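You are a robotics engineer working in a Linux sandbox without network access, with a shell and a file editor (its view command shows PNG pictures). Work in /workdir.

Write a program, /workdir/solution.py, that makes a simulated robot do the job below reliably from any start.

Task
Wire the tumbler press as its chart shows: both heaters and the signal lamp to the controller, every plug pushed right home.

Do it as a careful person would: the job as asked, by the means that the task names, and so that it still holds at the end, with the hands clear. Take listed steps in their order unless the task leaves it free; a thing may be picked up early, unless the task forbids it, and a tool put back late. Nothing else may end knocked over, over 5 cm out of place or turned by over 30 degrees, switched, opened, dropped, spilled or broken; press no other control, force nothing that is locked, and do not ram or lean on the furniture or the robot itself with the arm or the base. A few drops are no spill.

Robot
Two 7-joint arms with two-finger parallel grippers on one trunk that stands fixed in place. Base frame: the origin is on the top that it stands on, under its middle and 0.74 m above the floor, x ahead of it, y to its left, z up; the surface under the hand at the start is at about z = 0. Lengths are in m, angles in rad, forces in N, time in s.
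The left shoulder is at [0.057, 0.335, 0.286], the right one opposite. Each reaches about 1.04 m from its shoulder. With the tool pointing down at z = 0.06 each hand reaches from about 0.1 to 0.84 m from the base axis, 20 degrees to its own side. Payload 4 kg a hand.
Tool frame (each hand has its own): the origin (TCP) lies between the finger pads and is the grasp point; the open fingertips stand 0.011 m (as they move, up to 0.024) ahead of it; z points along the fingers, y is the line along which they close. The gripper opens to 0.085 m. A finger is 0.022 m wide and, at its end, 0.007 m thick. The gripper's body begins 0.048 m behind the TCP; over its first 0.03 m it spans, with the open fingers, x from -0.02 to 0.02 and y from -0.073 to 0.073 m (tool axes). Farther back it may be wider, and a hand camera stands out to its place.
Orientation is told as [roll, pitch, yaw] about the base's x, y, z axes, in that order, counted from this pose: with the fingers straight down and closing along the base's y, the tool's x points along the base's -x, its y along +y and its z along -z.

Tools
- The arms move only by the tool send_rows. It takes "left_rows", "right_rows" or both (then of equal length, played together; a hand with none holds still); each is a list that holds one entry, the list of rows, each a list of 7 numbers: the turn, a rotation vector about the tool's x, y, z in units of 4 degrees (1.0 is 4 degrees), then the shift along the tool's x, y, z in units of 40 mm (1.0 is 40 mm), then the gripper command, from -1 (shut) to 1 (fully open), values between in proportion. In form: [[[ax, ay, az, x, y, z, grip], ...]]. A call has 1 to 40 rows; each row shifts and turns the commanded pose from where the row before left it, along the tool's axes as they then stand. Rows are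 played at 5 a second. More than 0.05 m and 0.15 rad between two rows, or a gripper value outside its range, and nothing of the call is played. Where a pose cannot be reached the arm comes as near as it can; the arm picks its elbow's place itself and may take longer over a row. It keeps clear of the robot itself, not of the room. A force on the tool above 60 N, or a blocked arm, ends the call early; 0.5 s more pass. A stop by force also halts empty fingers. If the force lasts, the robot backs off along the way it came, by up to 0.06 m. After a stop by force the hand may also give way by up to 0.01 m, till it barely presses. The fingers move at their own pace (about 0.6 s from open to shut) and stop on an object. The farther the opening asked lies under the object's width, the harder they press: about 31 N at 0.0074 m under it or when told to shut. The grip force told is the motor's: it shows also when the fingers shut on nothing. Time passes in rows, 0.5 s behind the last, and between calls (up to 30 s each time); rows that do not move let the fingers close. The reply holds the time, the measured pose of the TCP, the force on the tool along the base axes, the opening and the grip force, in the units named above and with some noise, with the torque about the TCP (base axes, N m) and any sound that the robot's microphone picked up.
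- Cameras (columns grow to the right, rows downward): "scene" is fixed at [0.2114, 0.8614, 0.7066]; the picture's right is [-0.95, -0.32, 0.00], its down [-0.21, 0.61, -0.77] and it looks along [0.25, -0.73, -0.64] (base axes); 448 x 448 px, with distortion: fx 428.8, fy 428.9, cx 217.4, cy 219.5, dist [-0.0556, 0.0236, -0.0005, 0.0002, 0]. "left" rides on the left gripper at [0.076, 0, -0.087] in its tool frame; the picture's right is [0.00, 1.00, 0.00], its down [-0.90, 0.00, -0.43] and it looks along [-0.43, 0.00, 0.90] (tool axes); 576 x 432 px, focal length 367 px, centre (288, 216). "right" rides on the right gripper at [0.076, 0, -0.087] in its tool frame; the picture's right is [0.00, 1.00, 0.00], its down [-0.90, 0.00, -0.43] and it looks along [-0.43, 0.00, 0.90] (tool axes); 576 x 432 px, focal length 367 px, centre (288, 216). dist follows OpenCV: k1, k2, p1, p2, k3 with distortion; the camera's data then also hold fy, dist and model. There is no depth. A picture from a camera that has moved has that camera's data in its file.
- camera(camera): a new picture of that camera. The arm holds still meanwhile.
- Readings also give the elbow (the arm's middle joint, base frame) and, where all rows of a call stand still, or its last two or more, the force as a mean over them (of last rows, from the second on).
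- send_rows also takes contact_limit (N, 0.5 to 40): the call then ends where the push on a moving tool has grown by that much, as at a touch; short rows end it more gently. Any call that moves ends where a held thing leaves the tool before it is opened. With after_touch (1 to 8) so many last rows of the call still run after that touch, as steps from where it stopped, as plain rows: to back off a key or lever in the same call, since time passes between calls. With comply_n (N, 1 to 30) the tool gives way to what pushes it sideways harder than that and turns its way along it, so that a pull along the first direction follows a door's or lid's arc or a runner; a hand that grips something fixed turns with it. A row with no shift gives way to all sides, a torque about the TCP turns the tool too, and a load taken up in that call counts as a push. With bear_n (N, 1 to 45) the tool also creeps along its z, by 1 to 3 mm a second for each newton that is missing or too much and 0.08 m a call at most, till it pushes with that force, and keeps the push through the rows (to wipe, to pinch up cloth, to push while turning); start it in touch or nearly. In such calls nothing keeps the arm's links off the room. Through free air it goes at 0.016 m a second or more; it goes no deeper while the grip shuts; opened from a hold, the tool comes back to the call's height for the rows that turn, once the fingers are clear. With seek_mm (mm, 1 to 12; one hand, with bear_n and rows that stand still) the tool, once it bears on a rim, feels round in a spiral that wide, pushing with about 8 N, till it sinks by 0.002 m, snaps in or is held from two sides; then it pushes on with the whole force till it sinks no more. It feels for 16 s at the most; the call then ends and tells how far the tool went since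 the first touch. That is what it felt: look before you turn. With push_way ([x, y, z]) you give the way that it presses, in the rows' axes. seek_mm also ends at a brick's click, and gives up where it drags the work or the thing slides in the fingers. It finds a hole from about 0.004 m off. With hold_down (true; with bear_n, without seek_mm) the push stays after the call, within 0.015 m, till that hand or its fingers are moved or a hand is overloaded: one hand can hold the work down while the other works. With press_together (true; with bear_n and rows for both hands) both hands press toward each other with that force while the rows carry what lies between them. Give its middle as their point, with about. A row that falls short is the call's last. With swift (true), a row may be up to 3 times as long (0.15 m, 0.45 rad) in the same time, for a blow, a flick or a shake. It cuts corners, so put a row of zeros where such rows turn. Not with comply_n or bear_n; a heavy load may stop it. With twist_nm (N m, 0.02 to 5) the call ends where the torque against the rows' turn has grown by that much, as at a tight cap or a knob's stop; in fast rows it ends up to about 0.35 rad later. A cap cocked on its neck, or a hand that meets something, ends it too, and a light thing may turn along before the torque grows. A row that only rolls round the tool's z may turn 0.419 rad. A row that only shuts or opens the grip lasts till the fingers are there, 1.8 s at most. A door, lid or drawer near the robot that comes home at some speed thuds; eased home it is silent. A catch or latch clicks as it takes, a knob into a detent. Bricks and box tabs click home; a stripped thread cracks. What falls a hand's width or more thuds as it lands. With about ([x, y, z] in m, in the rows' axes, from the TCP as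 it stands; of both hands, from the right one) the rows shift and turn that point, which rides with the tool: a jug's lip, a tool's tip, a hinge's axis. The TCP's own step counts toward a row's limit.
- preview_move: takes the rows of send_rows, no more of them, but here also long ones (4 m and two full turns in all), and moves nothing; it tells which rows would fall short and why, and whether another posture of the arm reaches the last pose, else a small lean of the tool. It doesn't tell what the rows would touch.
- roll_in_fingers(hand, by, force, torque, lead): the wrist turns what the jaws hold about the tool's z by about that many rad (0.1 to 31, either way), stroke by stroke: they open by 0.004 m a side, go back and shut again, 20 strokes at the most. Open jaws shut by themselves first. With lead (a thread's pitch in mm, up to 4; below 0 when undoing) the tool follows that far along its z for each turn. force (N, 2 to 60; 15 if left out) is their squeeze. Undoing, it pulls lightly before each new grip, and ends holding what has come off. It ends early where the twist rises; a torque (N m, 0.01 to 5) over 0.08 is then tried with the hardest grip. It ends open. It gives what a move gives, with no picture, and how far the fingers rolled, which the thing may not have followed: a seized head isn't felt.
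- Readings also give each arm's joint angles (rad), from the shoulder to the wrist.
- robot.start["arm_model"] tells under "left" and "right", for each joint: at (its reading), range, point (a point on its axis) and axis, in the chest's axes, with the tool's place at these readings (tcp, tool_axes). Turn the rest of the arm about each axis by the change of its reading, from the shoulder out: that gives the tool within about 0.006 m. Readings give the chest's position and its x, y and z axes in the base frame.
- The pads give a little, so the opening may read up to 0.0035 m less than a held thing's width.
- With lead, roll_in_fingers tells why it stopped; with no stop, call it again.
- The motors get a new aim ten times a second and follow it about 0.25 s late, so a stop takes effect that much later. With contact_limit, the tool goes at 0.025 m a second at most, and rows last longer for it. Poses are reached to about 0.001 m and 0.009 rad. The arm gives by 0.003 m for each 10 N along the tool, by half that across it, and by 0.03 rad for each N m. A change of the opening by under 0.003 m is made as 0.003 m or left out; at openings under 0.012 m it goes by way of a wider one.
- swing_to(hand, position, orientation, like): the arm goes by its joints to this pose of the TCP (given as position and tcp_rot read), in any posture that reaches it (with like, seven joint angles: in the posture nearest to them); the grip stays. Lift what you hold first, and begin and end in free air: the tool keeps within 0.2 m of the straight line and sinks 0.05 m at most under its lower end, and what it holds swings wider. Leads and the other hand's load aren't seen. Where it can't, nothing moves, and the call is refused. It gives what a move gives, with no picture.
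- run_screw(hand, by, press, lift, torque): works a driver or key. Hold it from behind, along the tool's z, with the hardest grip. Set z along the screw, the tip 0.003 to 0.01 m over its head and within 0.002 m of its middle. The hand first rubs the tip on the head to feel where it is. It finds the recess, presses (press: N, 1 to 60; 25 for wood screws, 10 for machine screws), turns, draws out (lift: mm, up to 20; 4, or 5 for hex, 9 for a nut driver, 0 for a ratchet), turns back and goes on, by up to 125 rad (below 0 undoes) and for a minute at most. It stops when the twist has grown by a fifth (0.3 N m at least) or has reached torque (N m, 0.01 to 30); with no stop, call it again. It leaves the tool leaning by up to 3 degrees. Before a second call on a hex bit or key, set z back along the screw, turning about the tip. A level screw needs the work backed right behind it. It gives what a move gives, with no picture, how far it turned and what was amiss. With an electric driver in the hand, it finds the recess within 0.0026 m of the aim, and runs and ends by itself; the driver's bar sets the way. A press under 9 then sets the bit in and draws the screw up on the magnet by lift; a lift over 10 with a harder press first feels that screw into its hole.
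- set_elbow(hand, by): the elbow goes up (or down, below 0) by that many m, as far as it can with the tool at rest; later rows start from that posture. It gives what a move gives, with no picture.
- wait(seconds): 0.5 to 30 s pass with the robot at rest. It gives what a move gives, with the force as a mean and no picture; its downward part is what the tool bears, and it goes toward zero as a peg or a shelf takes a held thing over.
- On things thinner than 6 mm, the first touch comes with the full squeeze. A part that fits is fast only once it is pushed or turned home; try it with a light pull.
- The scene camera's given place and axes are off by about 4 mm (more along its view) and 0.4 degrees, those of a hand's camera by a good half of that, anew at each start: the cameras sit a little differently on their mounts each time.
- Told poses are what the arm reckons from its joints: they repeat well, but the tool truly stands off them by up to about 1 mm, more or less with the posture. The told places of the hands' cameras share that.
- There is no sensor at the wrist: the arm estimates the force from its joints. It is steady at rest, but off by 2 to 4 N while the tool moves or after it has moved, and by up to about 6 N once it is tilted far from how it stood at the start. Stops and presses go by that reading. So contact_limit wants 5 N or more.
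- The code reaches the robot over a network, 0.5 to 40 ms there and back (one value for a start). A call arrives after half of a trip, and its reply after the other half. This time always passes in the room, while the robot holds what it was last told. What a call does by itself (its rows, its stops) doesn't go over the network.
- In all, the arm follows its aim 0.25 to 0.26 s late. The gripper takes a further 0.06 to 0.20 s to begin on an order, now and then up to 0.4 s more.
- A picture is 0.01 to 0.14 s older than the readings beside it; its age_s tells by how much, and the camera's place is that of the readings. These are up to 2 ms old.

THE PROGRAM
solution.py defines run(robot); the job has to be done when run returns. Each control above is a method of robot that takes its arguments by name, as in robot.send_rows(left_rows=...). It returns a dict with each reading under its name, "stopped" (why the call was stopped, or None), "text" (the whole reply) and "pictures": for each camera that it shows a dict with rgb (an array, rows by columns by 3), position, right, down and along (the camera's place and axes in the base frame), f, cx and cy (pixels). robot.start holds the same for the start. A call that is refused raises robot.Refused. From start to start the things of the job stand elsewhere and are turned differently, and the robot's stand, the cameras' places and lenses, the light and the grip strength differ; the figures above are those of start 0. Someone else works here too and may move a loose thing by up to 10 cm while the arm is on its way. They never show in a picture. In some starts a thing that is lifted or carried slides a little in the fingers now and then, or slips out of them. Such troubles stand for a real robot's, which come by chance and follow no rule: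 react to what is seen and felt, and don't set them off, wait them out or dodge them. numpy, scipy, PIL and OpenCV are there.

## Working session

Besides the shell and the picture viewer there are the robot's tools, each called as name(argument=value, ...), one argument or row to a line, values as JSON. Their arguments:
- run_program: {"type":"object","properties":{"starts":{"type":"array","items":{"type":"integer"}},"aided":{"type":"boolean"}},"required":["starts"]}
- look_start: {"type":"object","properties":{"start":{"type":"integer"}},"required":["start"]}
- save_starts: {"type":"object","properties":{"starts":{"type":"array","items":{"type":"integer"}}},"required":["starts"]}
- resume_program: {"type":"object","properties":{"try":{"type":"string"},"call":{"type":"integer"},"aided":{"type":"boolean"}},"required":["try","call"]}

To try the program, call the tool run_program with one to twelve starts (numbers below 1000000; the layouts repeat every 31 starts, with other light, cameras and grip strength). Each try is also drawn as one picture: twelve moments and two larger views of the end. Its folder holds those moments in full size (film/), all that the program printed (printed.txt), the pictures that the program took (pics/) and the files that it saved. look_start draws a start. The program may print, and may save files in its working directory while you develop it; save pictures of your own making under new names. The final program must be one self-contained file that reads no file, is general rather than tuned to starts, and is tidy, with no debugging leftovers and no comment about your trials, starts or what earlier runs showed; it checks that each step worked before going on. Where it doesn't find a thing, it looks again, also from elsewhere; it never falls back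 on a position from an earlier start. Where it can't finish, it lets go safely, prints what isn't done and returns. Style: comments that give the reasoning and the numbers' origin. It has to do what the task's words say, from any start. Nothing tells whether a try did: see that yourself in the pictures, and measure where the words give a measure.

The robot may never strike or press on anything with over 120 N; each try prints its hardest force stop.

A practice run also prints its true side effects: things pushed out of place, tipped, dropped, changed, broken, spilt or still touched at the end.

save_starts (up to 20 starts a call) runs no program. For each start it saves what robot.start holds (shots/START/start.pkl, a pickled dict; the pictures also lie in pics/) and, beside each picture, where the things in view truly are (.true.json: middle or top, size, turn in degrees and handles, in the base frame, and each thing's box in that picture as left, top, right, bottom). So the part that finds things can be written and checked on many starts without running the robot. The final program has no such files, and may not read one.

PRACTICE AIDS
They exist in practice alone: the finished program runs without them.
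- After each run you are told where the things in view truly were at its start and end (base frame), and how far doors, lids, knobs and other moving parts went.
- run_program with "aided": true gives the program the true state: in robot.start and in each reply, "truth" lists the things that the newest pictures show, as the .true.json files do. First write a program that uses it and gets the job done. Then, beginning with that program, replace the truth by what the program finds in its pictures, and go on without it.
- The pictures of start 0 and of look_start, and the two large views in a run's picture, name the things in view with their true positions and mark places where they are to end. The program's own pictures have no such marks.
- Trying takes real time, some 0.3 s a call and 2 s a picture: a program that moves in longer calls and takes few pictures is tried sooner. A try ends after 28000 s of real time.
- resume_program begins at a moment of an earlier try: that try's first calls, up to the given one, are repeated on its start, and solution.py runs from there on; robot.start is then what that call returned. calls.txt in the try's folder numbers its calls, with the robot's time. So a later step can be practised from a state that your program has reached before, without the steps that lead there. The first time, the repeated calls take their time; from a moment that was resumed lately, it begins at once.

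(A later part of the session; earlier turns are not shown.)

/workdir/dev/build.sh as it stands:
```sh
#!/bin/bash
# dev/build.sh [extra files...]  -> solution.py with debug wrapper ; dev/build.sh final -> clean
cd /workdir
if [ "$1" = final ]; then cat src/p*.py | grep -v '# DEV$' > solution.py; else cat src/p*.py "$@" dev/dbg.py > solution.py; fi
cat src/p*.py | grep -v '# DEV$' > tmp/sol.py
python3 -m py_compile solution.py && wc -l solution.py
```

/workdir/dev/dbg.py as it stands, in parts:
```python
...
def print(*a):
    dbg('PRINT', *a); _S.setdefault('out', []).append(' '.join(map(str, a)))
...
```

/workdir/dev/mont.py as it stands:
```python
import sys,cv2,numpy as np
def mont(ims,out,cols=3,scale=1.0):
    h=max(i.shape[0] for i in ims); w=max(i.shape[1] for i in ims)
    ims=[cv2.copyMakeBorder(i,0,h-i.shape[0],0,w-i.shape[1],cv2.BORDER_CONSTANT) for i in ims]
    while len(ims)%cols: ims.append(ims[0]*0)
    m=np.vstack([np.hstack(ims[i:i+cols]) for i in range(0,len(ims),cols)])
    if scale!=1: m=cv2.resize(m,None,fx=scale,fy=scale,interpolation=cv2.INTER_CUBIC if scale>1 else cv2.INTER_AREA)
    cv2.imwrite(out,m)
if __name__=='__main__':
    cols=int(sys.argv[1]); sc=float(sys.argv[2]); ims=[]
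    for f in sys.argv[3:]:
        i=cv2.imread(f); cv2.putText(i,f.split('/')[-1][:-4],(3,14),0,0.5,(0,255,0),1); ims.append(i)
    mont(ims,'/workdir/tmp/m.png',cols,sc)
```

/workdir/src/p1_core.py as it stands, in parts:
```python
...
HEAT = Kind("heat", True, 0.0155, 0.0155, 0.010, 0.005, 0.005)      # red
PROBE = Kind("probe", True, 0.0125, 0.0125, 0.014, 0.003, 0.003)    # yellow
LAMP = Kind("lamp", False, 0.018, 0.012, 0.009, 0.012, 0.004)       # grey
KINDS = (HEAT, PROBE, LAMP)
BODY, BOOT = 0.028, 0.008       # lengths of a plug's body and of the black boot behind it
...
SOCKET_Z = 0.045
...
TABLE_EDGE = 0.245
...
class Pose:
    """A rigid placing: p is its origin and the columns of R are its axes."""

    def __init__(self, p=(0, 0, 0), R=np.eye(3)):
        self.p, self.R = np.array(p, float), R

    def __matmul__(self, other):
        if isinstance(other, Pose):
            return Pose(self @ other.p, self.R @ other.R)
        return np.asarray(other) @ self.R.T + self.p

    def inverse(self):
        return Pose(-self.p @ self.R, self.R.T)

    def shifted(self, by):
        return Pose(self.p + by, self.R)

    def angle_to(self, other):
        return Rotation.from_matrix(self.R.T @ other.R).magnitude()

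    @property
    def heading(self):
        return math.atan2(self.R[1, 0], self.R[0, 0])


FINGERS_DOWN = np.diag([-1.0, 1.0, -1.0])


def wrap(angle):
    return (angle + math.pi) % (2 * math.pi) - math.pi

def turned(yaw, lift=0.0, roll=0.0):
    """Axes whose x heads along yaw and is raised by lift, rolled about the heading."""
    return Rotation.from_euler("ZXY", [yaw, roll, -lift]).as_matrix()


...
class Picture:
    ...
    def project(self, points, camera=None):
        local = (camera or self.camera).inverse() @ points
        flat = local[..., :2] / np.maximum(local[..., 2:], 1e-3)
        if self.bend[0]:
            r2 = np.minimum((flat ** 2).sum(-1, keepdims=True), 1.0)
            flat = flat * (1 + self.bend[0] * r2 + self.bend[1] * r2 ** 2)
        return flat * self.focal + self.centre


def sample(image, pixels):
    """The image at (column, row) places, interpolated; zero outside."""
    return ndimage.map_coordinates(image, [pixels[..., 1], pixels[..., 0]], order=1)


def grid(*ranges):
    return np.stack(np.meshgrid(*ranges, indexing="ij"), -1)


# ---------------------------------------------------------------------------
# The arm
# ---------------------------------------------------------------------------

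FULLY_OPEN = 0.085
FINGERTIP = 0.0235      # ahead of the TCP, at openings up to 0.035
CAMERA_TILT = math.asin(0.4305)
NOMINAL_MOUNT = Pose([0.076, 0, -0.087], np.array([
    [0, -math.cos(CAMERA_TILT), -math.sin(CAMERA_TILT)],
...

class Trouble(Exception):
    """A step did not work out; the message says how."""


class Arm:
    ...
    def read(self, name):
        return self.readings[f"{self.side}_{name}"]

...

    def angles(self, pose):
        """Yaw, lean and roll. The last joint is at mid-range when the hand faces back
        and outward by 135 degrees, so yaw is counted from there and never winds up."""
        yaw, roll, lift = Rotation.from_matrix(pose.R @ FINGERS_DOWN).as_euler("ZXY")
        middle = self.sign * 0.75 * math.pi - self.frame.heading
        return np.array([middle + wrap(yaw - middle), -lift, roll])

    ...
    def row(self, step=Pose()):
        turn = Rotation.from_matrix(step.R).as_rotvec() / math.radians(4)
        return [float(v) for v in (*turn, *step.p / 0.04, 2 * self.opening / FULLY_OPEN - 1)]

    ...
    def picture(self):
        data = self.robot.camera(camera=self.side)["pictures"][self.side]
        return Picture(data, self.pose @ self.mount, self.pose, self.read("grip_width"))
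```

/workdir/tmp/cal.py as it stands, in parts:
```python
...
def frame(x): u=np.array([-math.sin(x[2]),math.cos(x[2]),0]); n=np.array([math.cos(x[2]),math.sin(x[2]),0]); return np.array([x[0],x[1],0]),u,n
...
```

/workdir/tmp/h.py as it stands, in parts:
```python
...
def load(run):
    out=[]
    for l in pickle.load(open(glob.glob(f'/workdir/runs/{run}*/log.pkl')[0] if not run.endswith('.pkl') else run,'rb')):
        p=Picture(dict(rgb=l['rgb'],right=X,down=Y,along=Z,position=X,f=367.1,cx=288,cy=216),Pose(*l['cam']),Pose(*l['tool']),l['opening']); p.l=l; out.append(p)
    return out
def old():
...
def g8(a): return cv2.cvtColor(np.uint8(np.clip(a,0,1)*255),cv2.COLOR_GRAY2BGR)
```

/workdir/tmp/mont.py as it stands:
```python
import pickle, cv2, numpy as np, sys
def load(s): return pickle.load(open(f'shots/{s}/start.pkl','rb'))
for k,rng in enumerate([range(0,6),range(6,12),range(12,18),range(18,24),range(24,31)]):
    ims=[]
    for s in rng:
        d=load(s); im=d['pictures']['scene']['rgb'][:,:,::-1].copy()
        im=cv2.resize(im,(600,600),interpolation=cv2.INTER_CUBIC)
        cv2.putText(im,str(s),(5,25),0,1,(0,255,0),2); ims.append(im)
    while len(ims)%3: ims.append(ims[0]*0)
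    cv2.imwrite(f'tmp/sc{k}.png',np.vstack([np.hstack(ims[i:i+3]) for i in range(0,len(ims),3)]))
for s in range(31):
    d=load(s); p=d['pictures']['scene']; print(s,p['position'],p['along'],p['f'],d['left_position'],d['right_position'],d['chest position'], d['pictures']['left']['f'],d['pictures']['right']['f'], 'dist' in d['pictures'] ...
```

View /workdir/tmp/m.png

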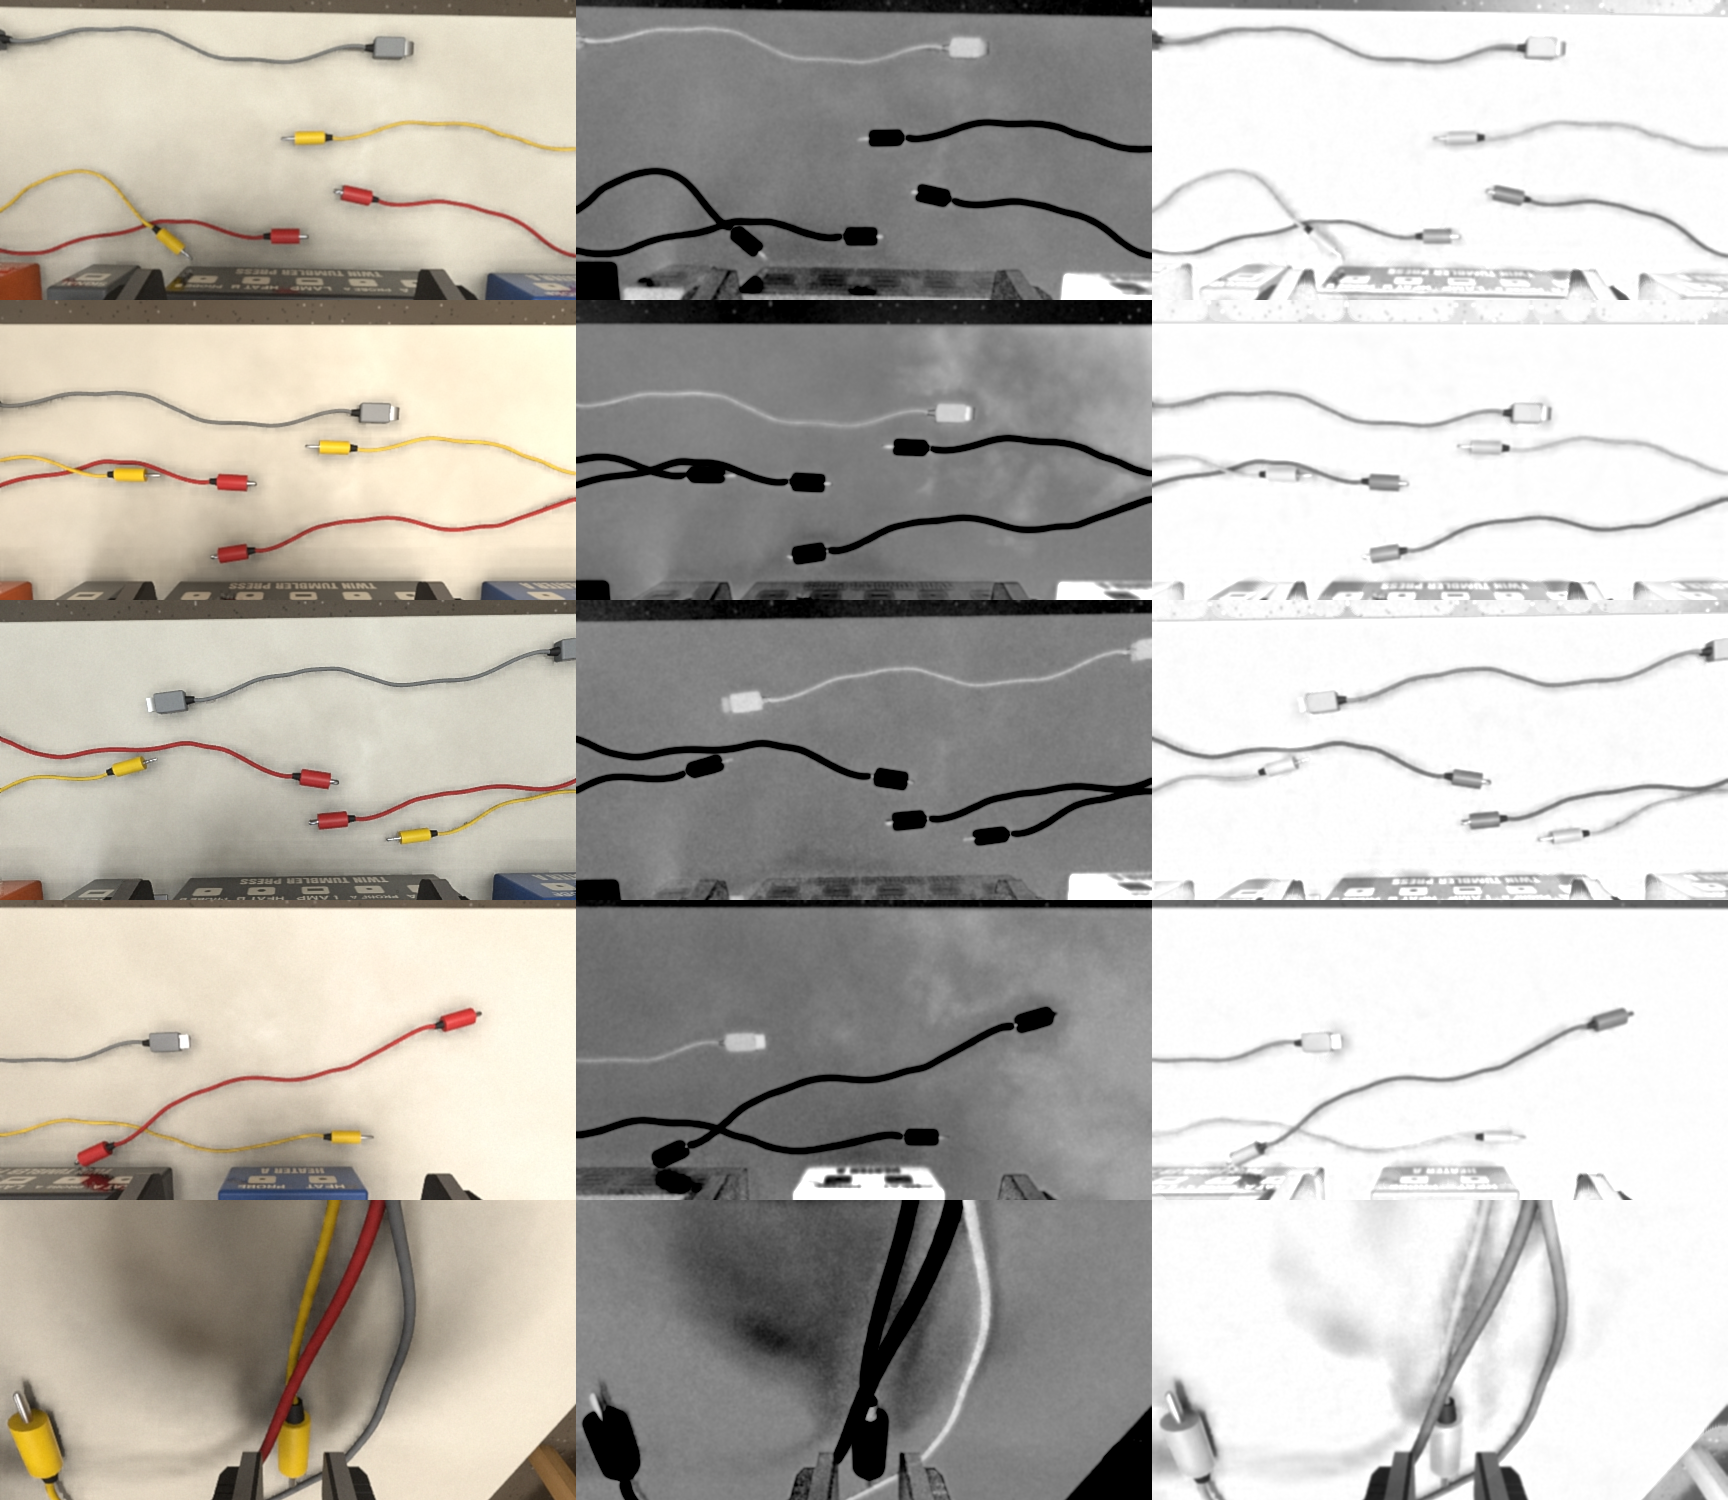

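```bash
cd /workdir && python3 - <<'E'
s=open('src/p1_core.py').read()
s=s.replace('''        return flat * self.focal + self.centre

''','''        return flat * self.focal + self.centre

    def rays(self):
        """The way that each pixel looks (the hands' lenses do not distort)."""
        pixels = grid(*map(np.arange, self.rgb.shape[:2]))[..., ::-1]
        flat = (pixels - self.centre) / self.focal
        return np.dstack([flat, np.ones(flat.shape[:2])]) @ self.camera.R.T

    def outline(self, points):
        """The outline of the convex body that the points span."""
        return cv2.convexHull(np.float32(self.project(points)))[:, 0]

    def covered(self, bodies, margin):
        """A mask of the pixels that convex bodies cover, widened by margin pixels."""
        mask = np.zeros(self.rgb.shape[:2], np.uint8)
        for points in bodies:
            cv2.fillConvexPoly(mask, np.int32(np.clip(self.outline(points), -9999, 9999).round()), 1)
        return cv2.dilate(mask, np.ones((2 * margin + 1,) * 2)) > 0

''')
s=s.replace('''def grid(*ranges):
    return np.stack(np.meshgrid(*ranges, indexing="ij"), -1)
''','''def grid(*ranges):
    return np.stack(np.meshgrid(*ranges, indexing="ij"), -1)


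def ramp(value, zero, one):
    return np.clip((value - zero) / (one - zero), 0, 1)
''')
s=s.replace('''class Trouble(Exception):''','''def finger_sections(opening):
    """Cross sections (corners, tool frame) of the finger on the +y side, from its tip
    back over the pad and the linkage to the knuckle."""
    tip = np.interp(opening, (0.035, 0.06, FULLY_OPEN), (FINGERTIP, 0.0195, 0.011))
    inner = opening / 2
    knuckle = np.interp(opening, (0, FULLY_OPEN), (0.0635, 0.0745))
    sections = ((tip, 0.011, inner + 0.0075), (tip - 0.018, 0.011, inner + 0.013),
                (tip - 0.048, 0.0135, inner + 0.033), (-0.07, 0.0195, knuckle),
                (-0.09, 0.0195, knuckle - 0.01))
    return np.array([[(x, y, z) for x in (-half, half) for y in (inner, outer)]
                     for z, half, outer in sections])


class Trouble(Exception):''')
s=s.replace('''    def angles(self, pose):''','''    @property
    def shoulder(self):
        return self.frame.inverse() @ [0.057, 0.335 * self.sign, 0.286]

    @property
    def other_shoulder(self):
        """It stands on a column that rises from the table near the end of the row."""
        return self.frame.inverse() @ [0.057, -0.335 * self.sign, 0.286]

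    def angles(self, pose):''')
open('src/p1_core.py','w').write(s)
E
cat > src/p3_see.py <<'E'


# ---------------------------------------------------------------------------
# Seeing plugs and cables
# ---------------------------------------------------------------------------

@dataclass(eq=False)
class Plug:
    """A plug's pose has its origin in the middle of the body and x along the pin."""
    kind: Kind
    pose: Pose
    fit: float = 0.0


def plug_part(kind, part):
    """Points that span the "body", "boot" or "pin" of a plug."""
    if part == "boot":
        ends = ((-BODY / 2 - BOOT, 0.006, 0.006), (-BODY / 2, 0.008, 0.008))
    elif part == "pin":
        height = kind.pin_width if kind.round else 0.0045
        ends = [(x, kind.pin_width, height) for x in (BODY / 2, BODY / 2 + kind.pin)]
    else:
        ends = [(x, kind.width, kind.height) for x in (-BODY / 2, BODY / 2)]
    if kind.round or part == "boot":
        rim = [(math.cos(a), math.sin(a)) for a in np.arange(24) * math.pi / 12]
    else:
        rim = list(itertools.product((-1, 1), repeat=2))
    return np.array([(x, y * w / 2, z * h / 2) for x, w, h in ends for y, z in rim])


PARTS = {(kind, part): plug_part(kind, part) for kind in KINDS for part in ("body", "boot", "pin")}


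def seated_pose(socket):
    return Pose([BODY / 2, socket.y, SOCKET_Z], turned(math.pi))


def area_sum(image):
    """A function that sums the image inside an outline, to a fraction of a pixel.
    By Green's theorem it takes only the rows' running sums along the outline."""
    running = np.pad(np.cumsum(image, 1) - image / 2, ((0, 0), (0, 200)), "edge")
    steps = (np.arange(10)[:, None, None] + 0.5) / 10

    def inside(outline):
        sides = np.roll(outline, -1, 0) - outline
        return sample(running, outline + steps * sides).mean(0) @ sides[:, 1]
    return inside


class View:
    """A hand's picture, sorted into the three leads' colours, black and bare table."""

    def __init__(self, picture, column, seated=()):
        self.picture = picture
        self.fingers = picture.covered(
            [picture.tool @ (pair.reshape(-1, 3) * [1, side, 1]) for side in (1, -1)
             for pair in np.lib.stride_tricks.sliding_window_view(
                 finger_sections(picture.opening), 2, axis=0).transpose(0, 3, 1, 2)], 3)
        plugs = picture.covered([seated_pose(socket) @ PARTS[socket.kind, part]
                                 for socket in seated for part in ("body", "boot")], 3)
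        self.open = self.table_pixels(column) & ~self.fingers & ~plugs

        # Colours count against the table's, which takes out exposure and colour cast.
        rgb = cv2.GaussianBlur(picture.rgb.astype(np.float32), (0, 0), 0.8)
        table = rgb[self.open] if self.open.sum() > 5000 else rgb.reshape(-1, 3)
        table = table[np.argsort(table.sum(1))[int(0.3 * len(table)):int(0.7 * len(table))]]
        self.rgb = rgb / np.median(table, axis=0)
        red, green, blue = cv2.split(self.rgb)
        light = self.rgb.mean(2)
        # Closing over 25 mm wipes out leads and leaves the table with its soft shadows.
        size = int(0.025 * picture.focal[0] / picture.camera.p[2]) | 1
        ground = cv2.morphologyEx(cv2.GaussianBlur(light, (0, 0), 1.5), cv2.MORPH_CLOSE,
                                  np.ones((size, size))) + 1e-3
        # Red and yellow plugs measure 0.5 on their scales. Grey ones are 0.06 bluer than
        # the table, as its highlights are, but darker; shadows are darker but warmer.
        bluish = cv2.GaussianBlur((blue - red) / (blue + red + 0.05), (0, 0), 0.8)
        self.black = ramp(self.rgb.max(2) / ground, 0.45, 0.3)
        self.colour = {
            HEAT: ramp((red - green) / (red + green + 0.05), 0.14, 0.3),
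            PROBE: ramp((green - blue) / (green + blue + 0.05), 0.16, 0.34),
            LAMP: ramp(bluish, 0.008, 0.03) * ramp(light / ground, 0.96, 0.88) * (1 - self.black)}

    def table_pixels(self, column):
        """Where the picture shows table rather than the press, the floor or the column."""
        eye, rays = self.picture.camera.p, self.picture.rays()
        run = rays[..., :2] * eye[2] / np.maximum(-rays[..., 2:], 1e-3)
        x, y = np.moveaxis(eye[:2] + run, -1, 0)
        front_y = eye[1] + run[..., 1] * eye[0] / np.maximum(eye[0] - x, 1e-3)
        beside = (np.maximum(y, front_y) < -0.325) | (np.minimum(y, front_y) > 0.42)
        to_column = column[:2] - eye[:2]
        nearest = np.clip(run @ to_column / ((run ** 2).sum(-1) + 1e-9), 0, 1)[..., None] * run
        return (((x > 0) | beside) & (x > -0.15) & (x < TABLE_EDGE + 0.005) & (abs(y) < 0.7)
                & (np.linalg.norm(nearest - to_column, axis=-1) > 0.056))

    def plugs(self, kind):
        """The plugs of a kind that lie on the table."""
        own = self.colour[kind] * self.open
        others = sum(self.colour[k] for k in KINDS if k is not kind)
        # What another lead, the fingers or the press may hide speaks neither for nor against.
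        body = area_sum(np.clip(2 * own + 0.9 * others - 1, -1, 1) * self.open)
        boot = area_sum(np.clip(2 * self.black + own + others - 1, -1, 1) * self.open)
        cable = cv2.dilate(own, np.ones((5, 5)))
        found = []
        for start in self.blobs(kind, own):
            fits = [self.fit_lying(kind, start + [0, 0, turn], body, boot, cable)
                    for turn in (0, math.pi)]
            found.append(max(fits, key=lambda plug: plug.fit))
        return [plug for plug in found if plug.fit > 0.45]

    def blobs(self, kind, own):
        """(x, y, heading) of the places where a body-sized patch is mostly of its colour.
        A cable alone fills a third of such a patch."""
        plan = sample(own, self.picture.project(PLAN + Z * kind.height / 2))
        offsets = grid(*[np.arange(-15, 16) * PLAN_PIXEL] * 2)
        headings = np.arange(12) * math.pi / 12
        shares = []
        for heading in headings:
            patch = (abs(offsets @ turned(heading)[:2, :2]) < [0.013, 0.45 * kind.width]).all(-1)
            shares.append(cv2.filter2D(plan, -1, patch / patch.sum()))
        share = cv2.GaussianBlur(np.max(shares, axis=0), (0, 0), 1.5)
        peaks = np.argwhere((share > 0.48) & (share == cv2.dilate(share, np.ones((11, 11)))))
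        peaks = sorted(peaks, key=lambda peak: -share[tuple(peak)])[:10]
        return [np.array([*PLAN[i, j, :2], headings[np.argmax([s[i, j] for s in shares])]])
                for i, j in peaks]

    def fit_lying(self, kind, start, body, boot, cable):
        """Fit a lying plug's outline from start. The black boot with the cable behind it
        tells the rear from the front, and a plug from two cables side by side."""
        def pose(v):
            return Pose([*(start[:2] + v[:2] * 0.004), kind.height / 2], turned(start[2] + v[2] * 0.2))

        def outlines(v):
            return [self.picture.outline(pose(v) @ PARTS[kind, part]) for part in ("body", "boot")]

        def misfit(v):
            body_line, boot_line = outlines(v)
            return -body(body_line) - boot(boot_line)

        best = minimize(misfit, np.zeros(3), method="Nelder-Mead", options=dict(
            initial_simplex=np.vstack([np.zeros(3), np.eye(3)]), xatol=0.03, fatol=1)).x
        body_line, boot_line = outlines(best)
        line = np.linspace(0.026, 0.034, 5)[:, None] * X
        behind, ahead = (sample(cable, self.picture.project(pose(best) @ (line * side))).mean()
                         for side in (-1, 1))
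        return Plug(kind, pose(best), 0.7 * body(body_line) / cv2.contourArea(body_line)
                    + 0.3 * boot(boot_line) / cv2.contourArea(boot_line) + 0.15 * (behind - ahead))


# A plan of the table in front of the press and beside its ends.
PLAN_PIXEL = 0.001
PLAN = grid(np.arange(-0.1, 0.26, PLAN_PIXEL), np.arange(-0.64, 0.68, PLAN_PIXEL), [0.0])[:, :, 0]
E
dev/build.sh; cat > tmp/t.py <<'E'
from h import *
O=old(); P=load('011'); O.append(P[8:12]+[P[17],P[18]]); ims=[]
for n,pics in enumerate(O):
  for p in pics:
    t0=time.time(); col=Pose(*p.l['frame']).inverse()@[0.057,0.335*(1 if p.l['side']=='right' else -1),0.286]
    v=View(p,col); out=[]; im=p.rgb[...,::-1].copy(); im[~v.open]//=2; used=[]
    for k in KINDS:
        for g in v.plugs(k):
            c=g.pose@[(k.pin-BOOT)/2,0,0]; T=min([t for t in p.l['truth'] if t[0]==k.name[:4]],key=lambda t:np.linalg.norm(t[1]-c)); d=(c-T[1])@g.pose.R*1000
            out.append(f"{k.name[0]}{g.fit:.2f}({d[0]:.0f},{d[1]:.0f},{(math.degrees(g.pose.heading)-T[2]+90)%180-90:.0f})"); used.append(id(T))
            for part in('body','boot','pin'): cv2.polylines(im,[np.int32(p.outline(g.pose@PARTS[k,part]).round())],True,(0,255,0),1)
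    for T in p.l['truth']:
        q=p.project(T[1]).astype(int)
        if id(T) not in used and 15<q[0]<560 and 10<q[1]<420 and v.open[q[1],q[0]]: out.append(f'MISS {T[0]} {q}')
    print(n,' '.join(out),f'{time.time()-t0:.1f}s'); ims.append(im)
mont([ims[i] for i in (0,2,6,19,24,25,28,30,32)],'tmp/m.png',3,1)
E
python3 tmp/t.py
```

```text
722 solution.py
0 h0.76(2,-1,0) h0.76(2,1,1) h0.60(-0,-2,-0) p0.65(1,1,0) p0.74(5,-2,-0) l0.80(1,-2,-0) 0.8s
0 h0.66(0,1,0) h0.70(1,-2,1) p0.58(-1,-2,-0) p0.54(-0,1,0) l0.71(2,1,1) l0.46(5,-2,-0) 0.7s
0 h0.72(-0,1,-0) p0.65(2,-2,0) l0.60(-1,1,1) 0.7s
1 h0.76(2,0,-1) h0.79(1,1,-0) p0.66(0,0,-0) p0.73(4,1,0) p0.61(0,0,3) MISS lamp [379  77] 0.7s
1 h0.64(0,1,0) h0.65(-1,-1,-1) p0.68(-1,-1,-1) p0.76(1,2,-1) l0.79(3,2,-1) l0.63(0,-0,2) 0.8s
1 h0.74(1,0,-1) h0.78(2,1,1) p0.60(-1,-1,0) p0.66(-1,-1,0) l0.61(-0,-1,-3) 0.7s
2 h0.81(1,1,1) h0.85(1,-0,0) p0.82(1,-0,1) p0.81(2,0,-0) p0.46(-1,0,1) l0.82(0,-0,1) 0.7s
2 h0.76(0,0,0) h0.83(-0,1,-1) p0.91(-1,0,0) p0.76(-2,1,-1) l0.78(1,-0,-2) l0.76(1,0,2) 0.7s
2 h0.84(1,-0,-0) h0.84(1,-0,-0) p0.88(1,-0,0) l0.57(-1,0,-1) 0.7s
3 h0.87(1,-1,-0) p0.83(2,1,1) p0.76(0,-1,1) l0.73(-1,-1,-2) 0.7s
3 h0.80(-1,0,-1) h0.84(1,-0,-0) p0.73(1,-0,1) p0.71(-2,-0,-0) l0.92(1,-0,-1) 0.7s
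3 h0.84(-0,0,-0) h0.86(2,-0,-0) h0.66(1,-0,0) p0.81(3,-0,-0) p0.85(-0,-0,0) l0.87(0,-0,3) 0.8s
4 h0.77(1,1,1) h0.61(-1,0,1) h0.80(2,-0,0) p0.81(1,0,2) p0.77(1,1,-0) MISS lamp [285  79] 0.7s
4 h0.63(-1,-0,0) h0.76(-0,0,1) p0.76(-1,-0,1) p0.69(0,0,-0) l0.72(1,-0,-2) 0.7s
4 h0.76(2,-0,1) p0.82(2,0,1) p0.79(1,1,-0) l0.58(-0,0,4) 0.7s
5 h0.61(-0,1,-1) h0.78(2,-1,-0) h0.78(2,-0,-0) p0.77(1,0,1) p0.70(4,-1,-0) l0.78(0,0,-2) 0.7s
5 h0.70(0,0,0) h0.69(1,0,-0) p0.65(-0,1,0) p0.68(0,0,0) l0.67(1,-0,-0) 0.7s
5 h0.75(-0,0,0) p0.75(2,-0,-1) p0.73(2,0,-0) l0.63(0,-0,-2) 0.7s
6 h0.90(2,1,-0) h0.84(2,-1,1) p0.89(1,1,0) p0.88(2,-2,-0) l0.62(-1,-1,1) 0.7s
6 h0.75(-1,1,-1) h0.82(1,-1,-0) p0.81(0,-1,0) p0.80(-1,1,1) l0.80(5,-1,-0) l0.80(1,1,-0) 0.7s
6 h0.87(1,0,-1) h0.85(2,-1,-0) p0.81(2,-1,-0) p0.85(1,1,-0) l0.71(-1,0,-1) 0.7s
7 h0.88(-0,1,0) h0.72(-0,-1,-0) p0.91(-1,1,-2) p0.88(-0,-1,0) 0.7s
7 h0.67(-0,1,0) h0.60(-0,-0,0) p0.70(-2,1,-0) p0.60(-1,-0,1) l0.60(1,-0,1) 0.7s
7 h0.75(1,-1,1) p0.65(1,0,1) p0.67(1,-1,-0) l0.55(1,1,-1) MISS heat [458 268] MISS heat [ 22 236] 0.7s
8 h0.82(1,-1,1) h0.86(1,2,-0) p0.86(1,-1,0) p0.71(-0,-2,0) p0.82(2,1,-1) l0.81(0,-1,-2) 0.7s
8 h0.76(1,1,-0) h0.82(-0,-1,0) p0.87(-1,-1,-0) p0.81(0,-0,0) l0.78(0,-1,-0) l0.70(2,1,4) 0.7s
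8 h0.82(0,-1,0) h0.82(2,1,0) p0.81(1,1,0) l0.69(1,1,3) 0.7s
9 h0.78(3,-1,-0) h0.81(0,0,0) p0.53(-1,-1,-0) p0.73(3,-1,0) p0.77(1,1,2) MISS lamp [322 151] 0.7s
9 h0.65(4,-0,3) h0.75(1,0,-0) p0.61(-0,-0,1) l0.64(-1,0,-2) 0.7s
9 h0.76(0,-0,4) h0.66(-1,0,-0) p0.61(-0,-1,0) p0.75(-1,1,1) l0.85(2,1,-2) MISS lamp [ 44 151] 0.7s
9 h0.61(-0,-0,-3) h0.89(-0,-0,-2) p0.81(2,0,2) 0.7s
9 h0.78(-0,-1,2) h0.45(-12,-3,-20) p0.81(-1,0,3) p0.53(-1,-0,0) l0.81(-0,0,0) l0.63(1,-1,-1) 0.7s
9 p0.79(-1,0,-1) p0.67(1,0,-1) 0.6s
```

View /workdir/tmp/m.png

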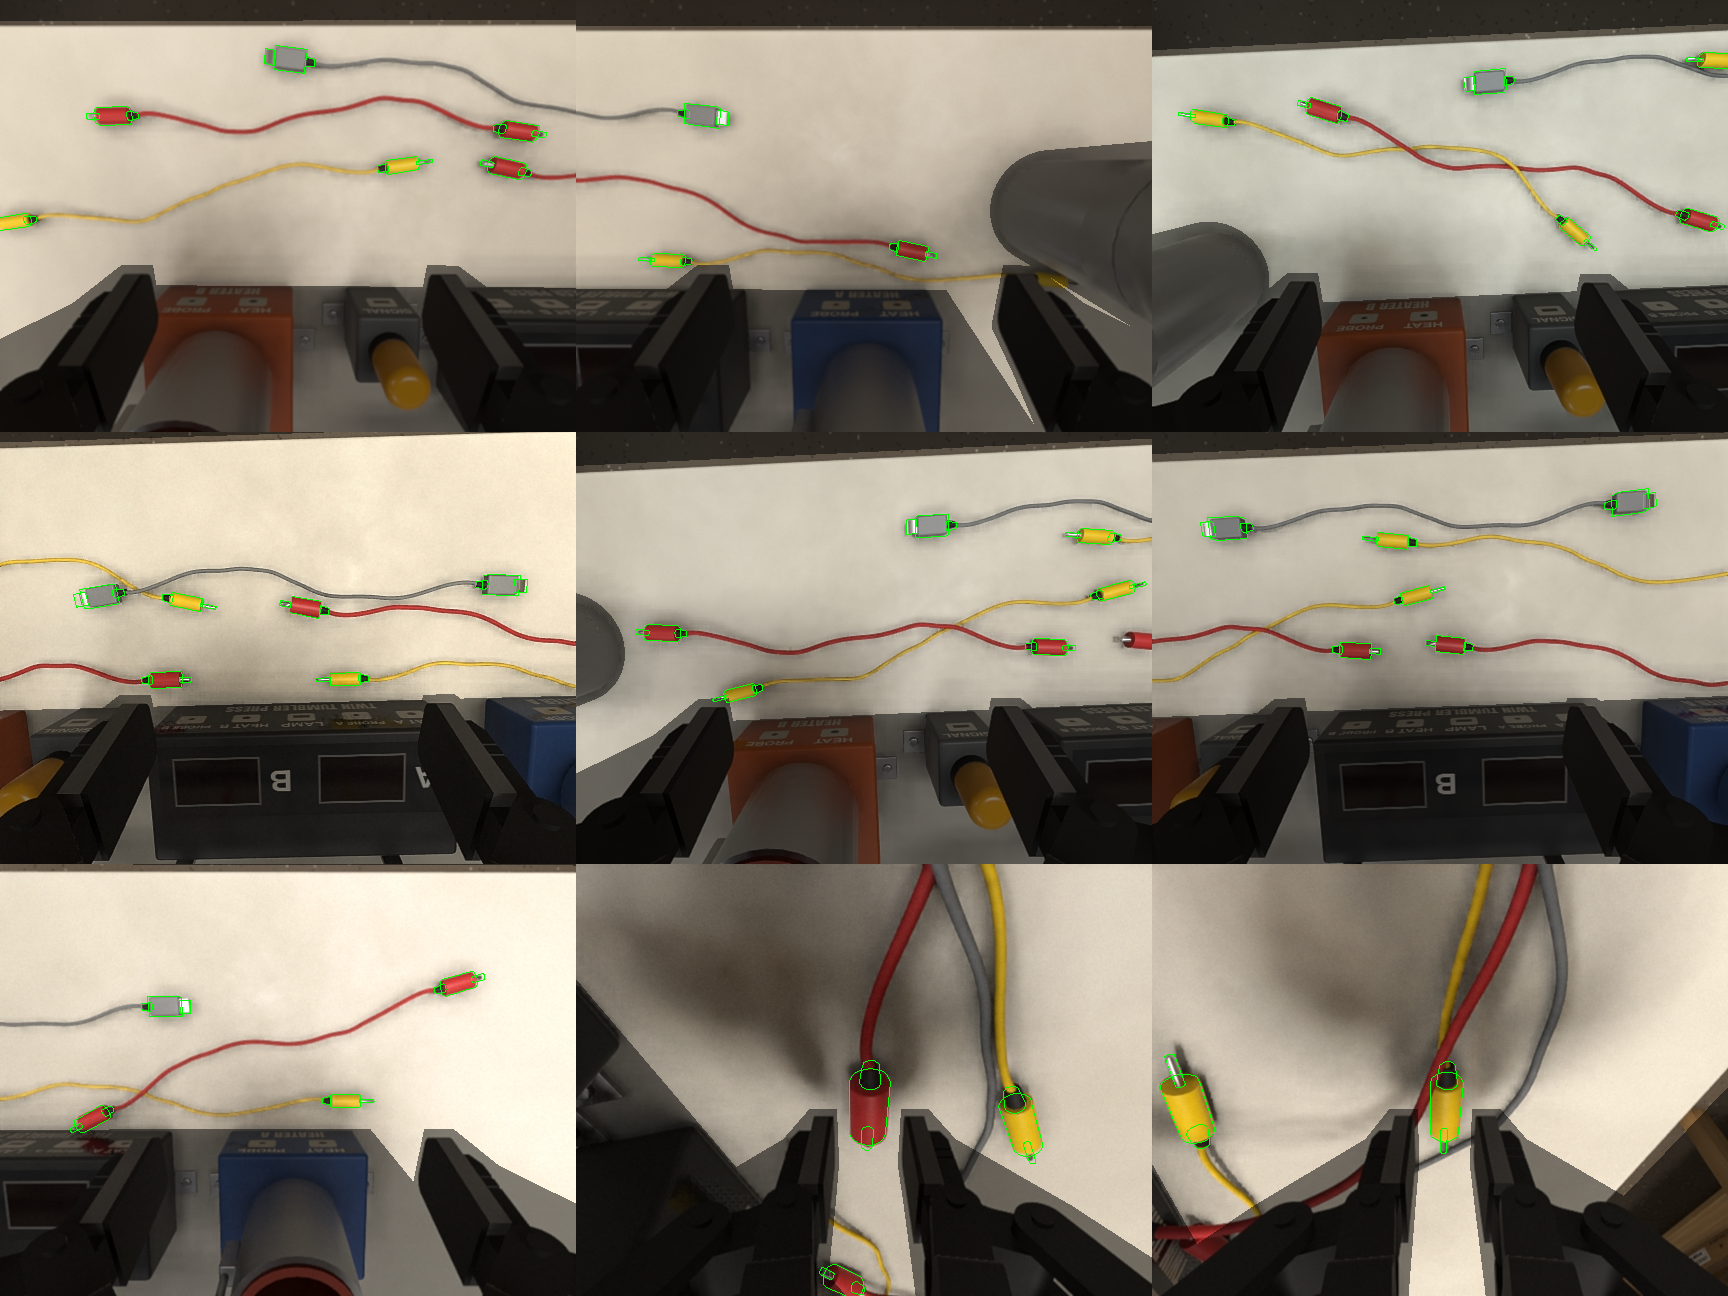

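```bash
cd /workdir && cat > tmp/t.py <<'E'
from h import *
O=old(); P=load('011'); ims=[]
for p,q in ((O[1][0],(379,77)),(O[4][0],(285,79)),(P[8],(322,151)),(P[10],(44,151)),(O[7][2],(458,268)),(O[7][2],(40,236)),(O[0][1],(520,60))):
    col=Pose(*p.l['frame']).inverse()@[0.057,0.335*(1 if p.l['side']=='right' else -1),0.286]
    v=View(p,col); s=np.s_[q[1]-25:q[1]+25,q[0]-35:q[0]+35]; r,g,b=cv2.split(v.rgb)
    ims+=[p.rgb[s][...,::-1],g8(0.5+(b-r)/(b+r+0.05)*6)[s],g8(v.colour[LAMP]+v.colour[HEAT]*.6)[s],g8(v.black)[s]]
    print(v.rgb[q[1],q[0]])
mont(ims,'tmp/m.png',8,3)
E
python3 tmp/t.py
```

```text
[0.73 0.75 0.81]
[0.67 0.7  0.75]
[0.69 0.71 0.77]
[0.61 0.63 0.67]
[0.96 0.37 0.39]
[0.81 0.82 0.91]
[1.04 1.05 1.05]
```

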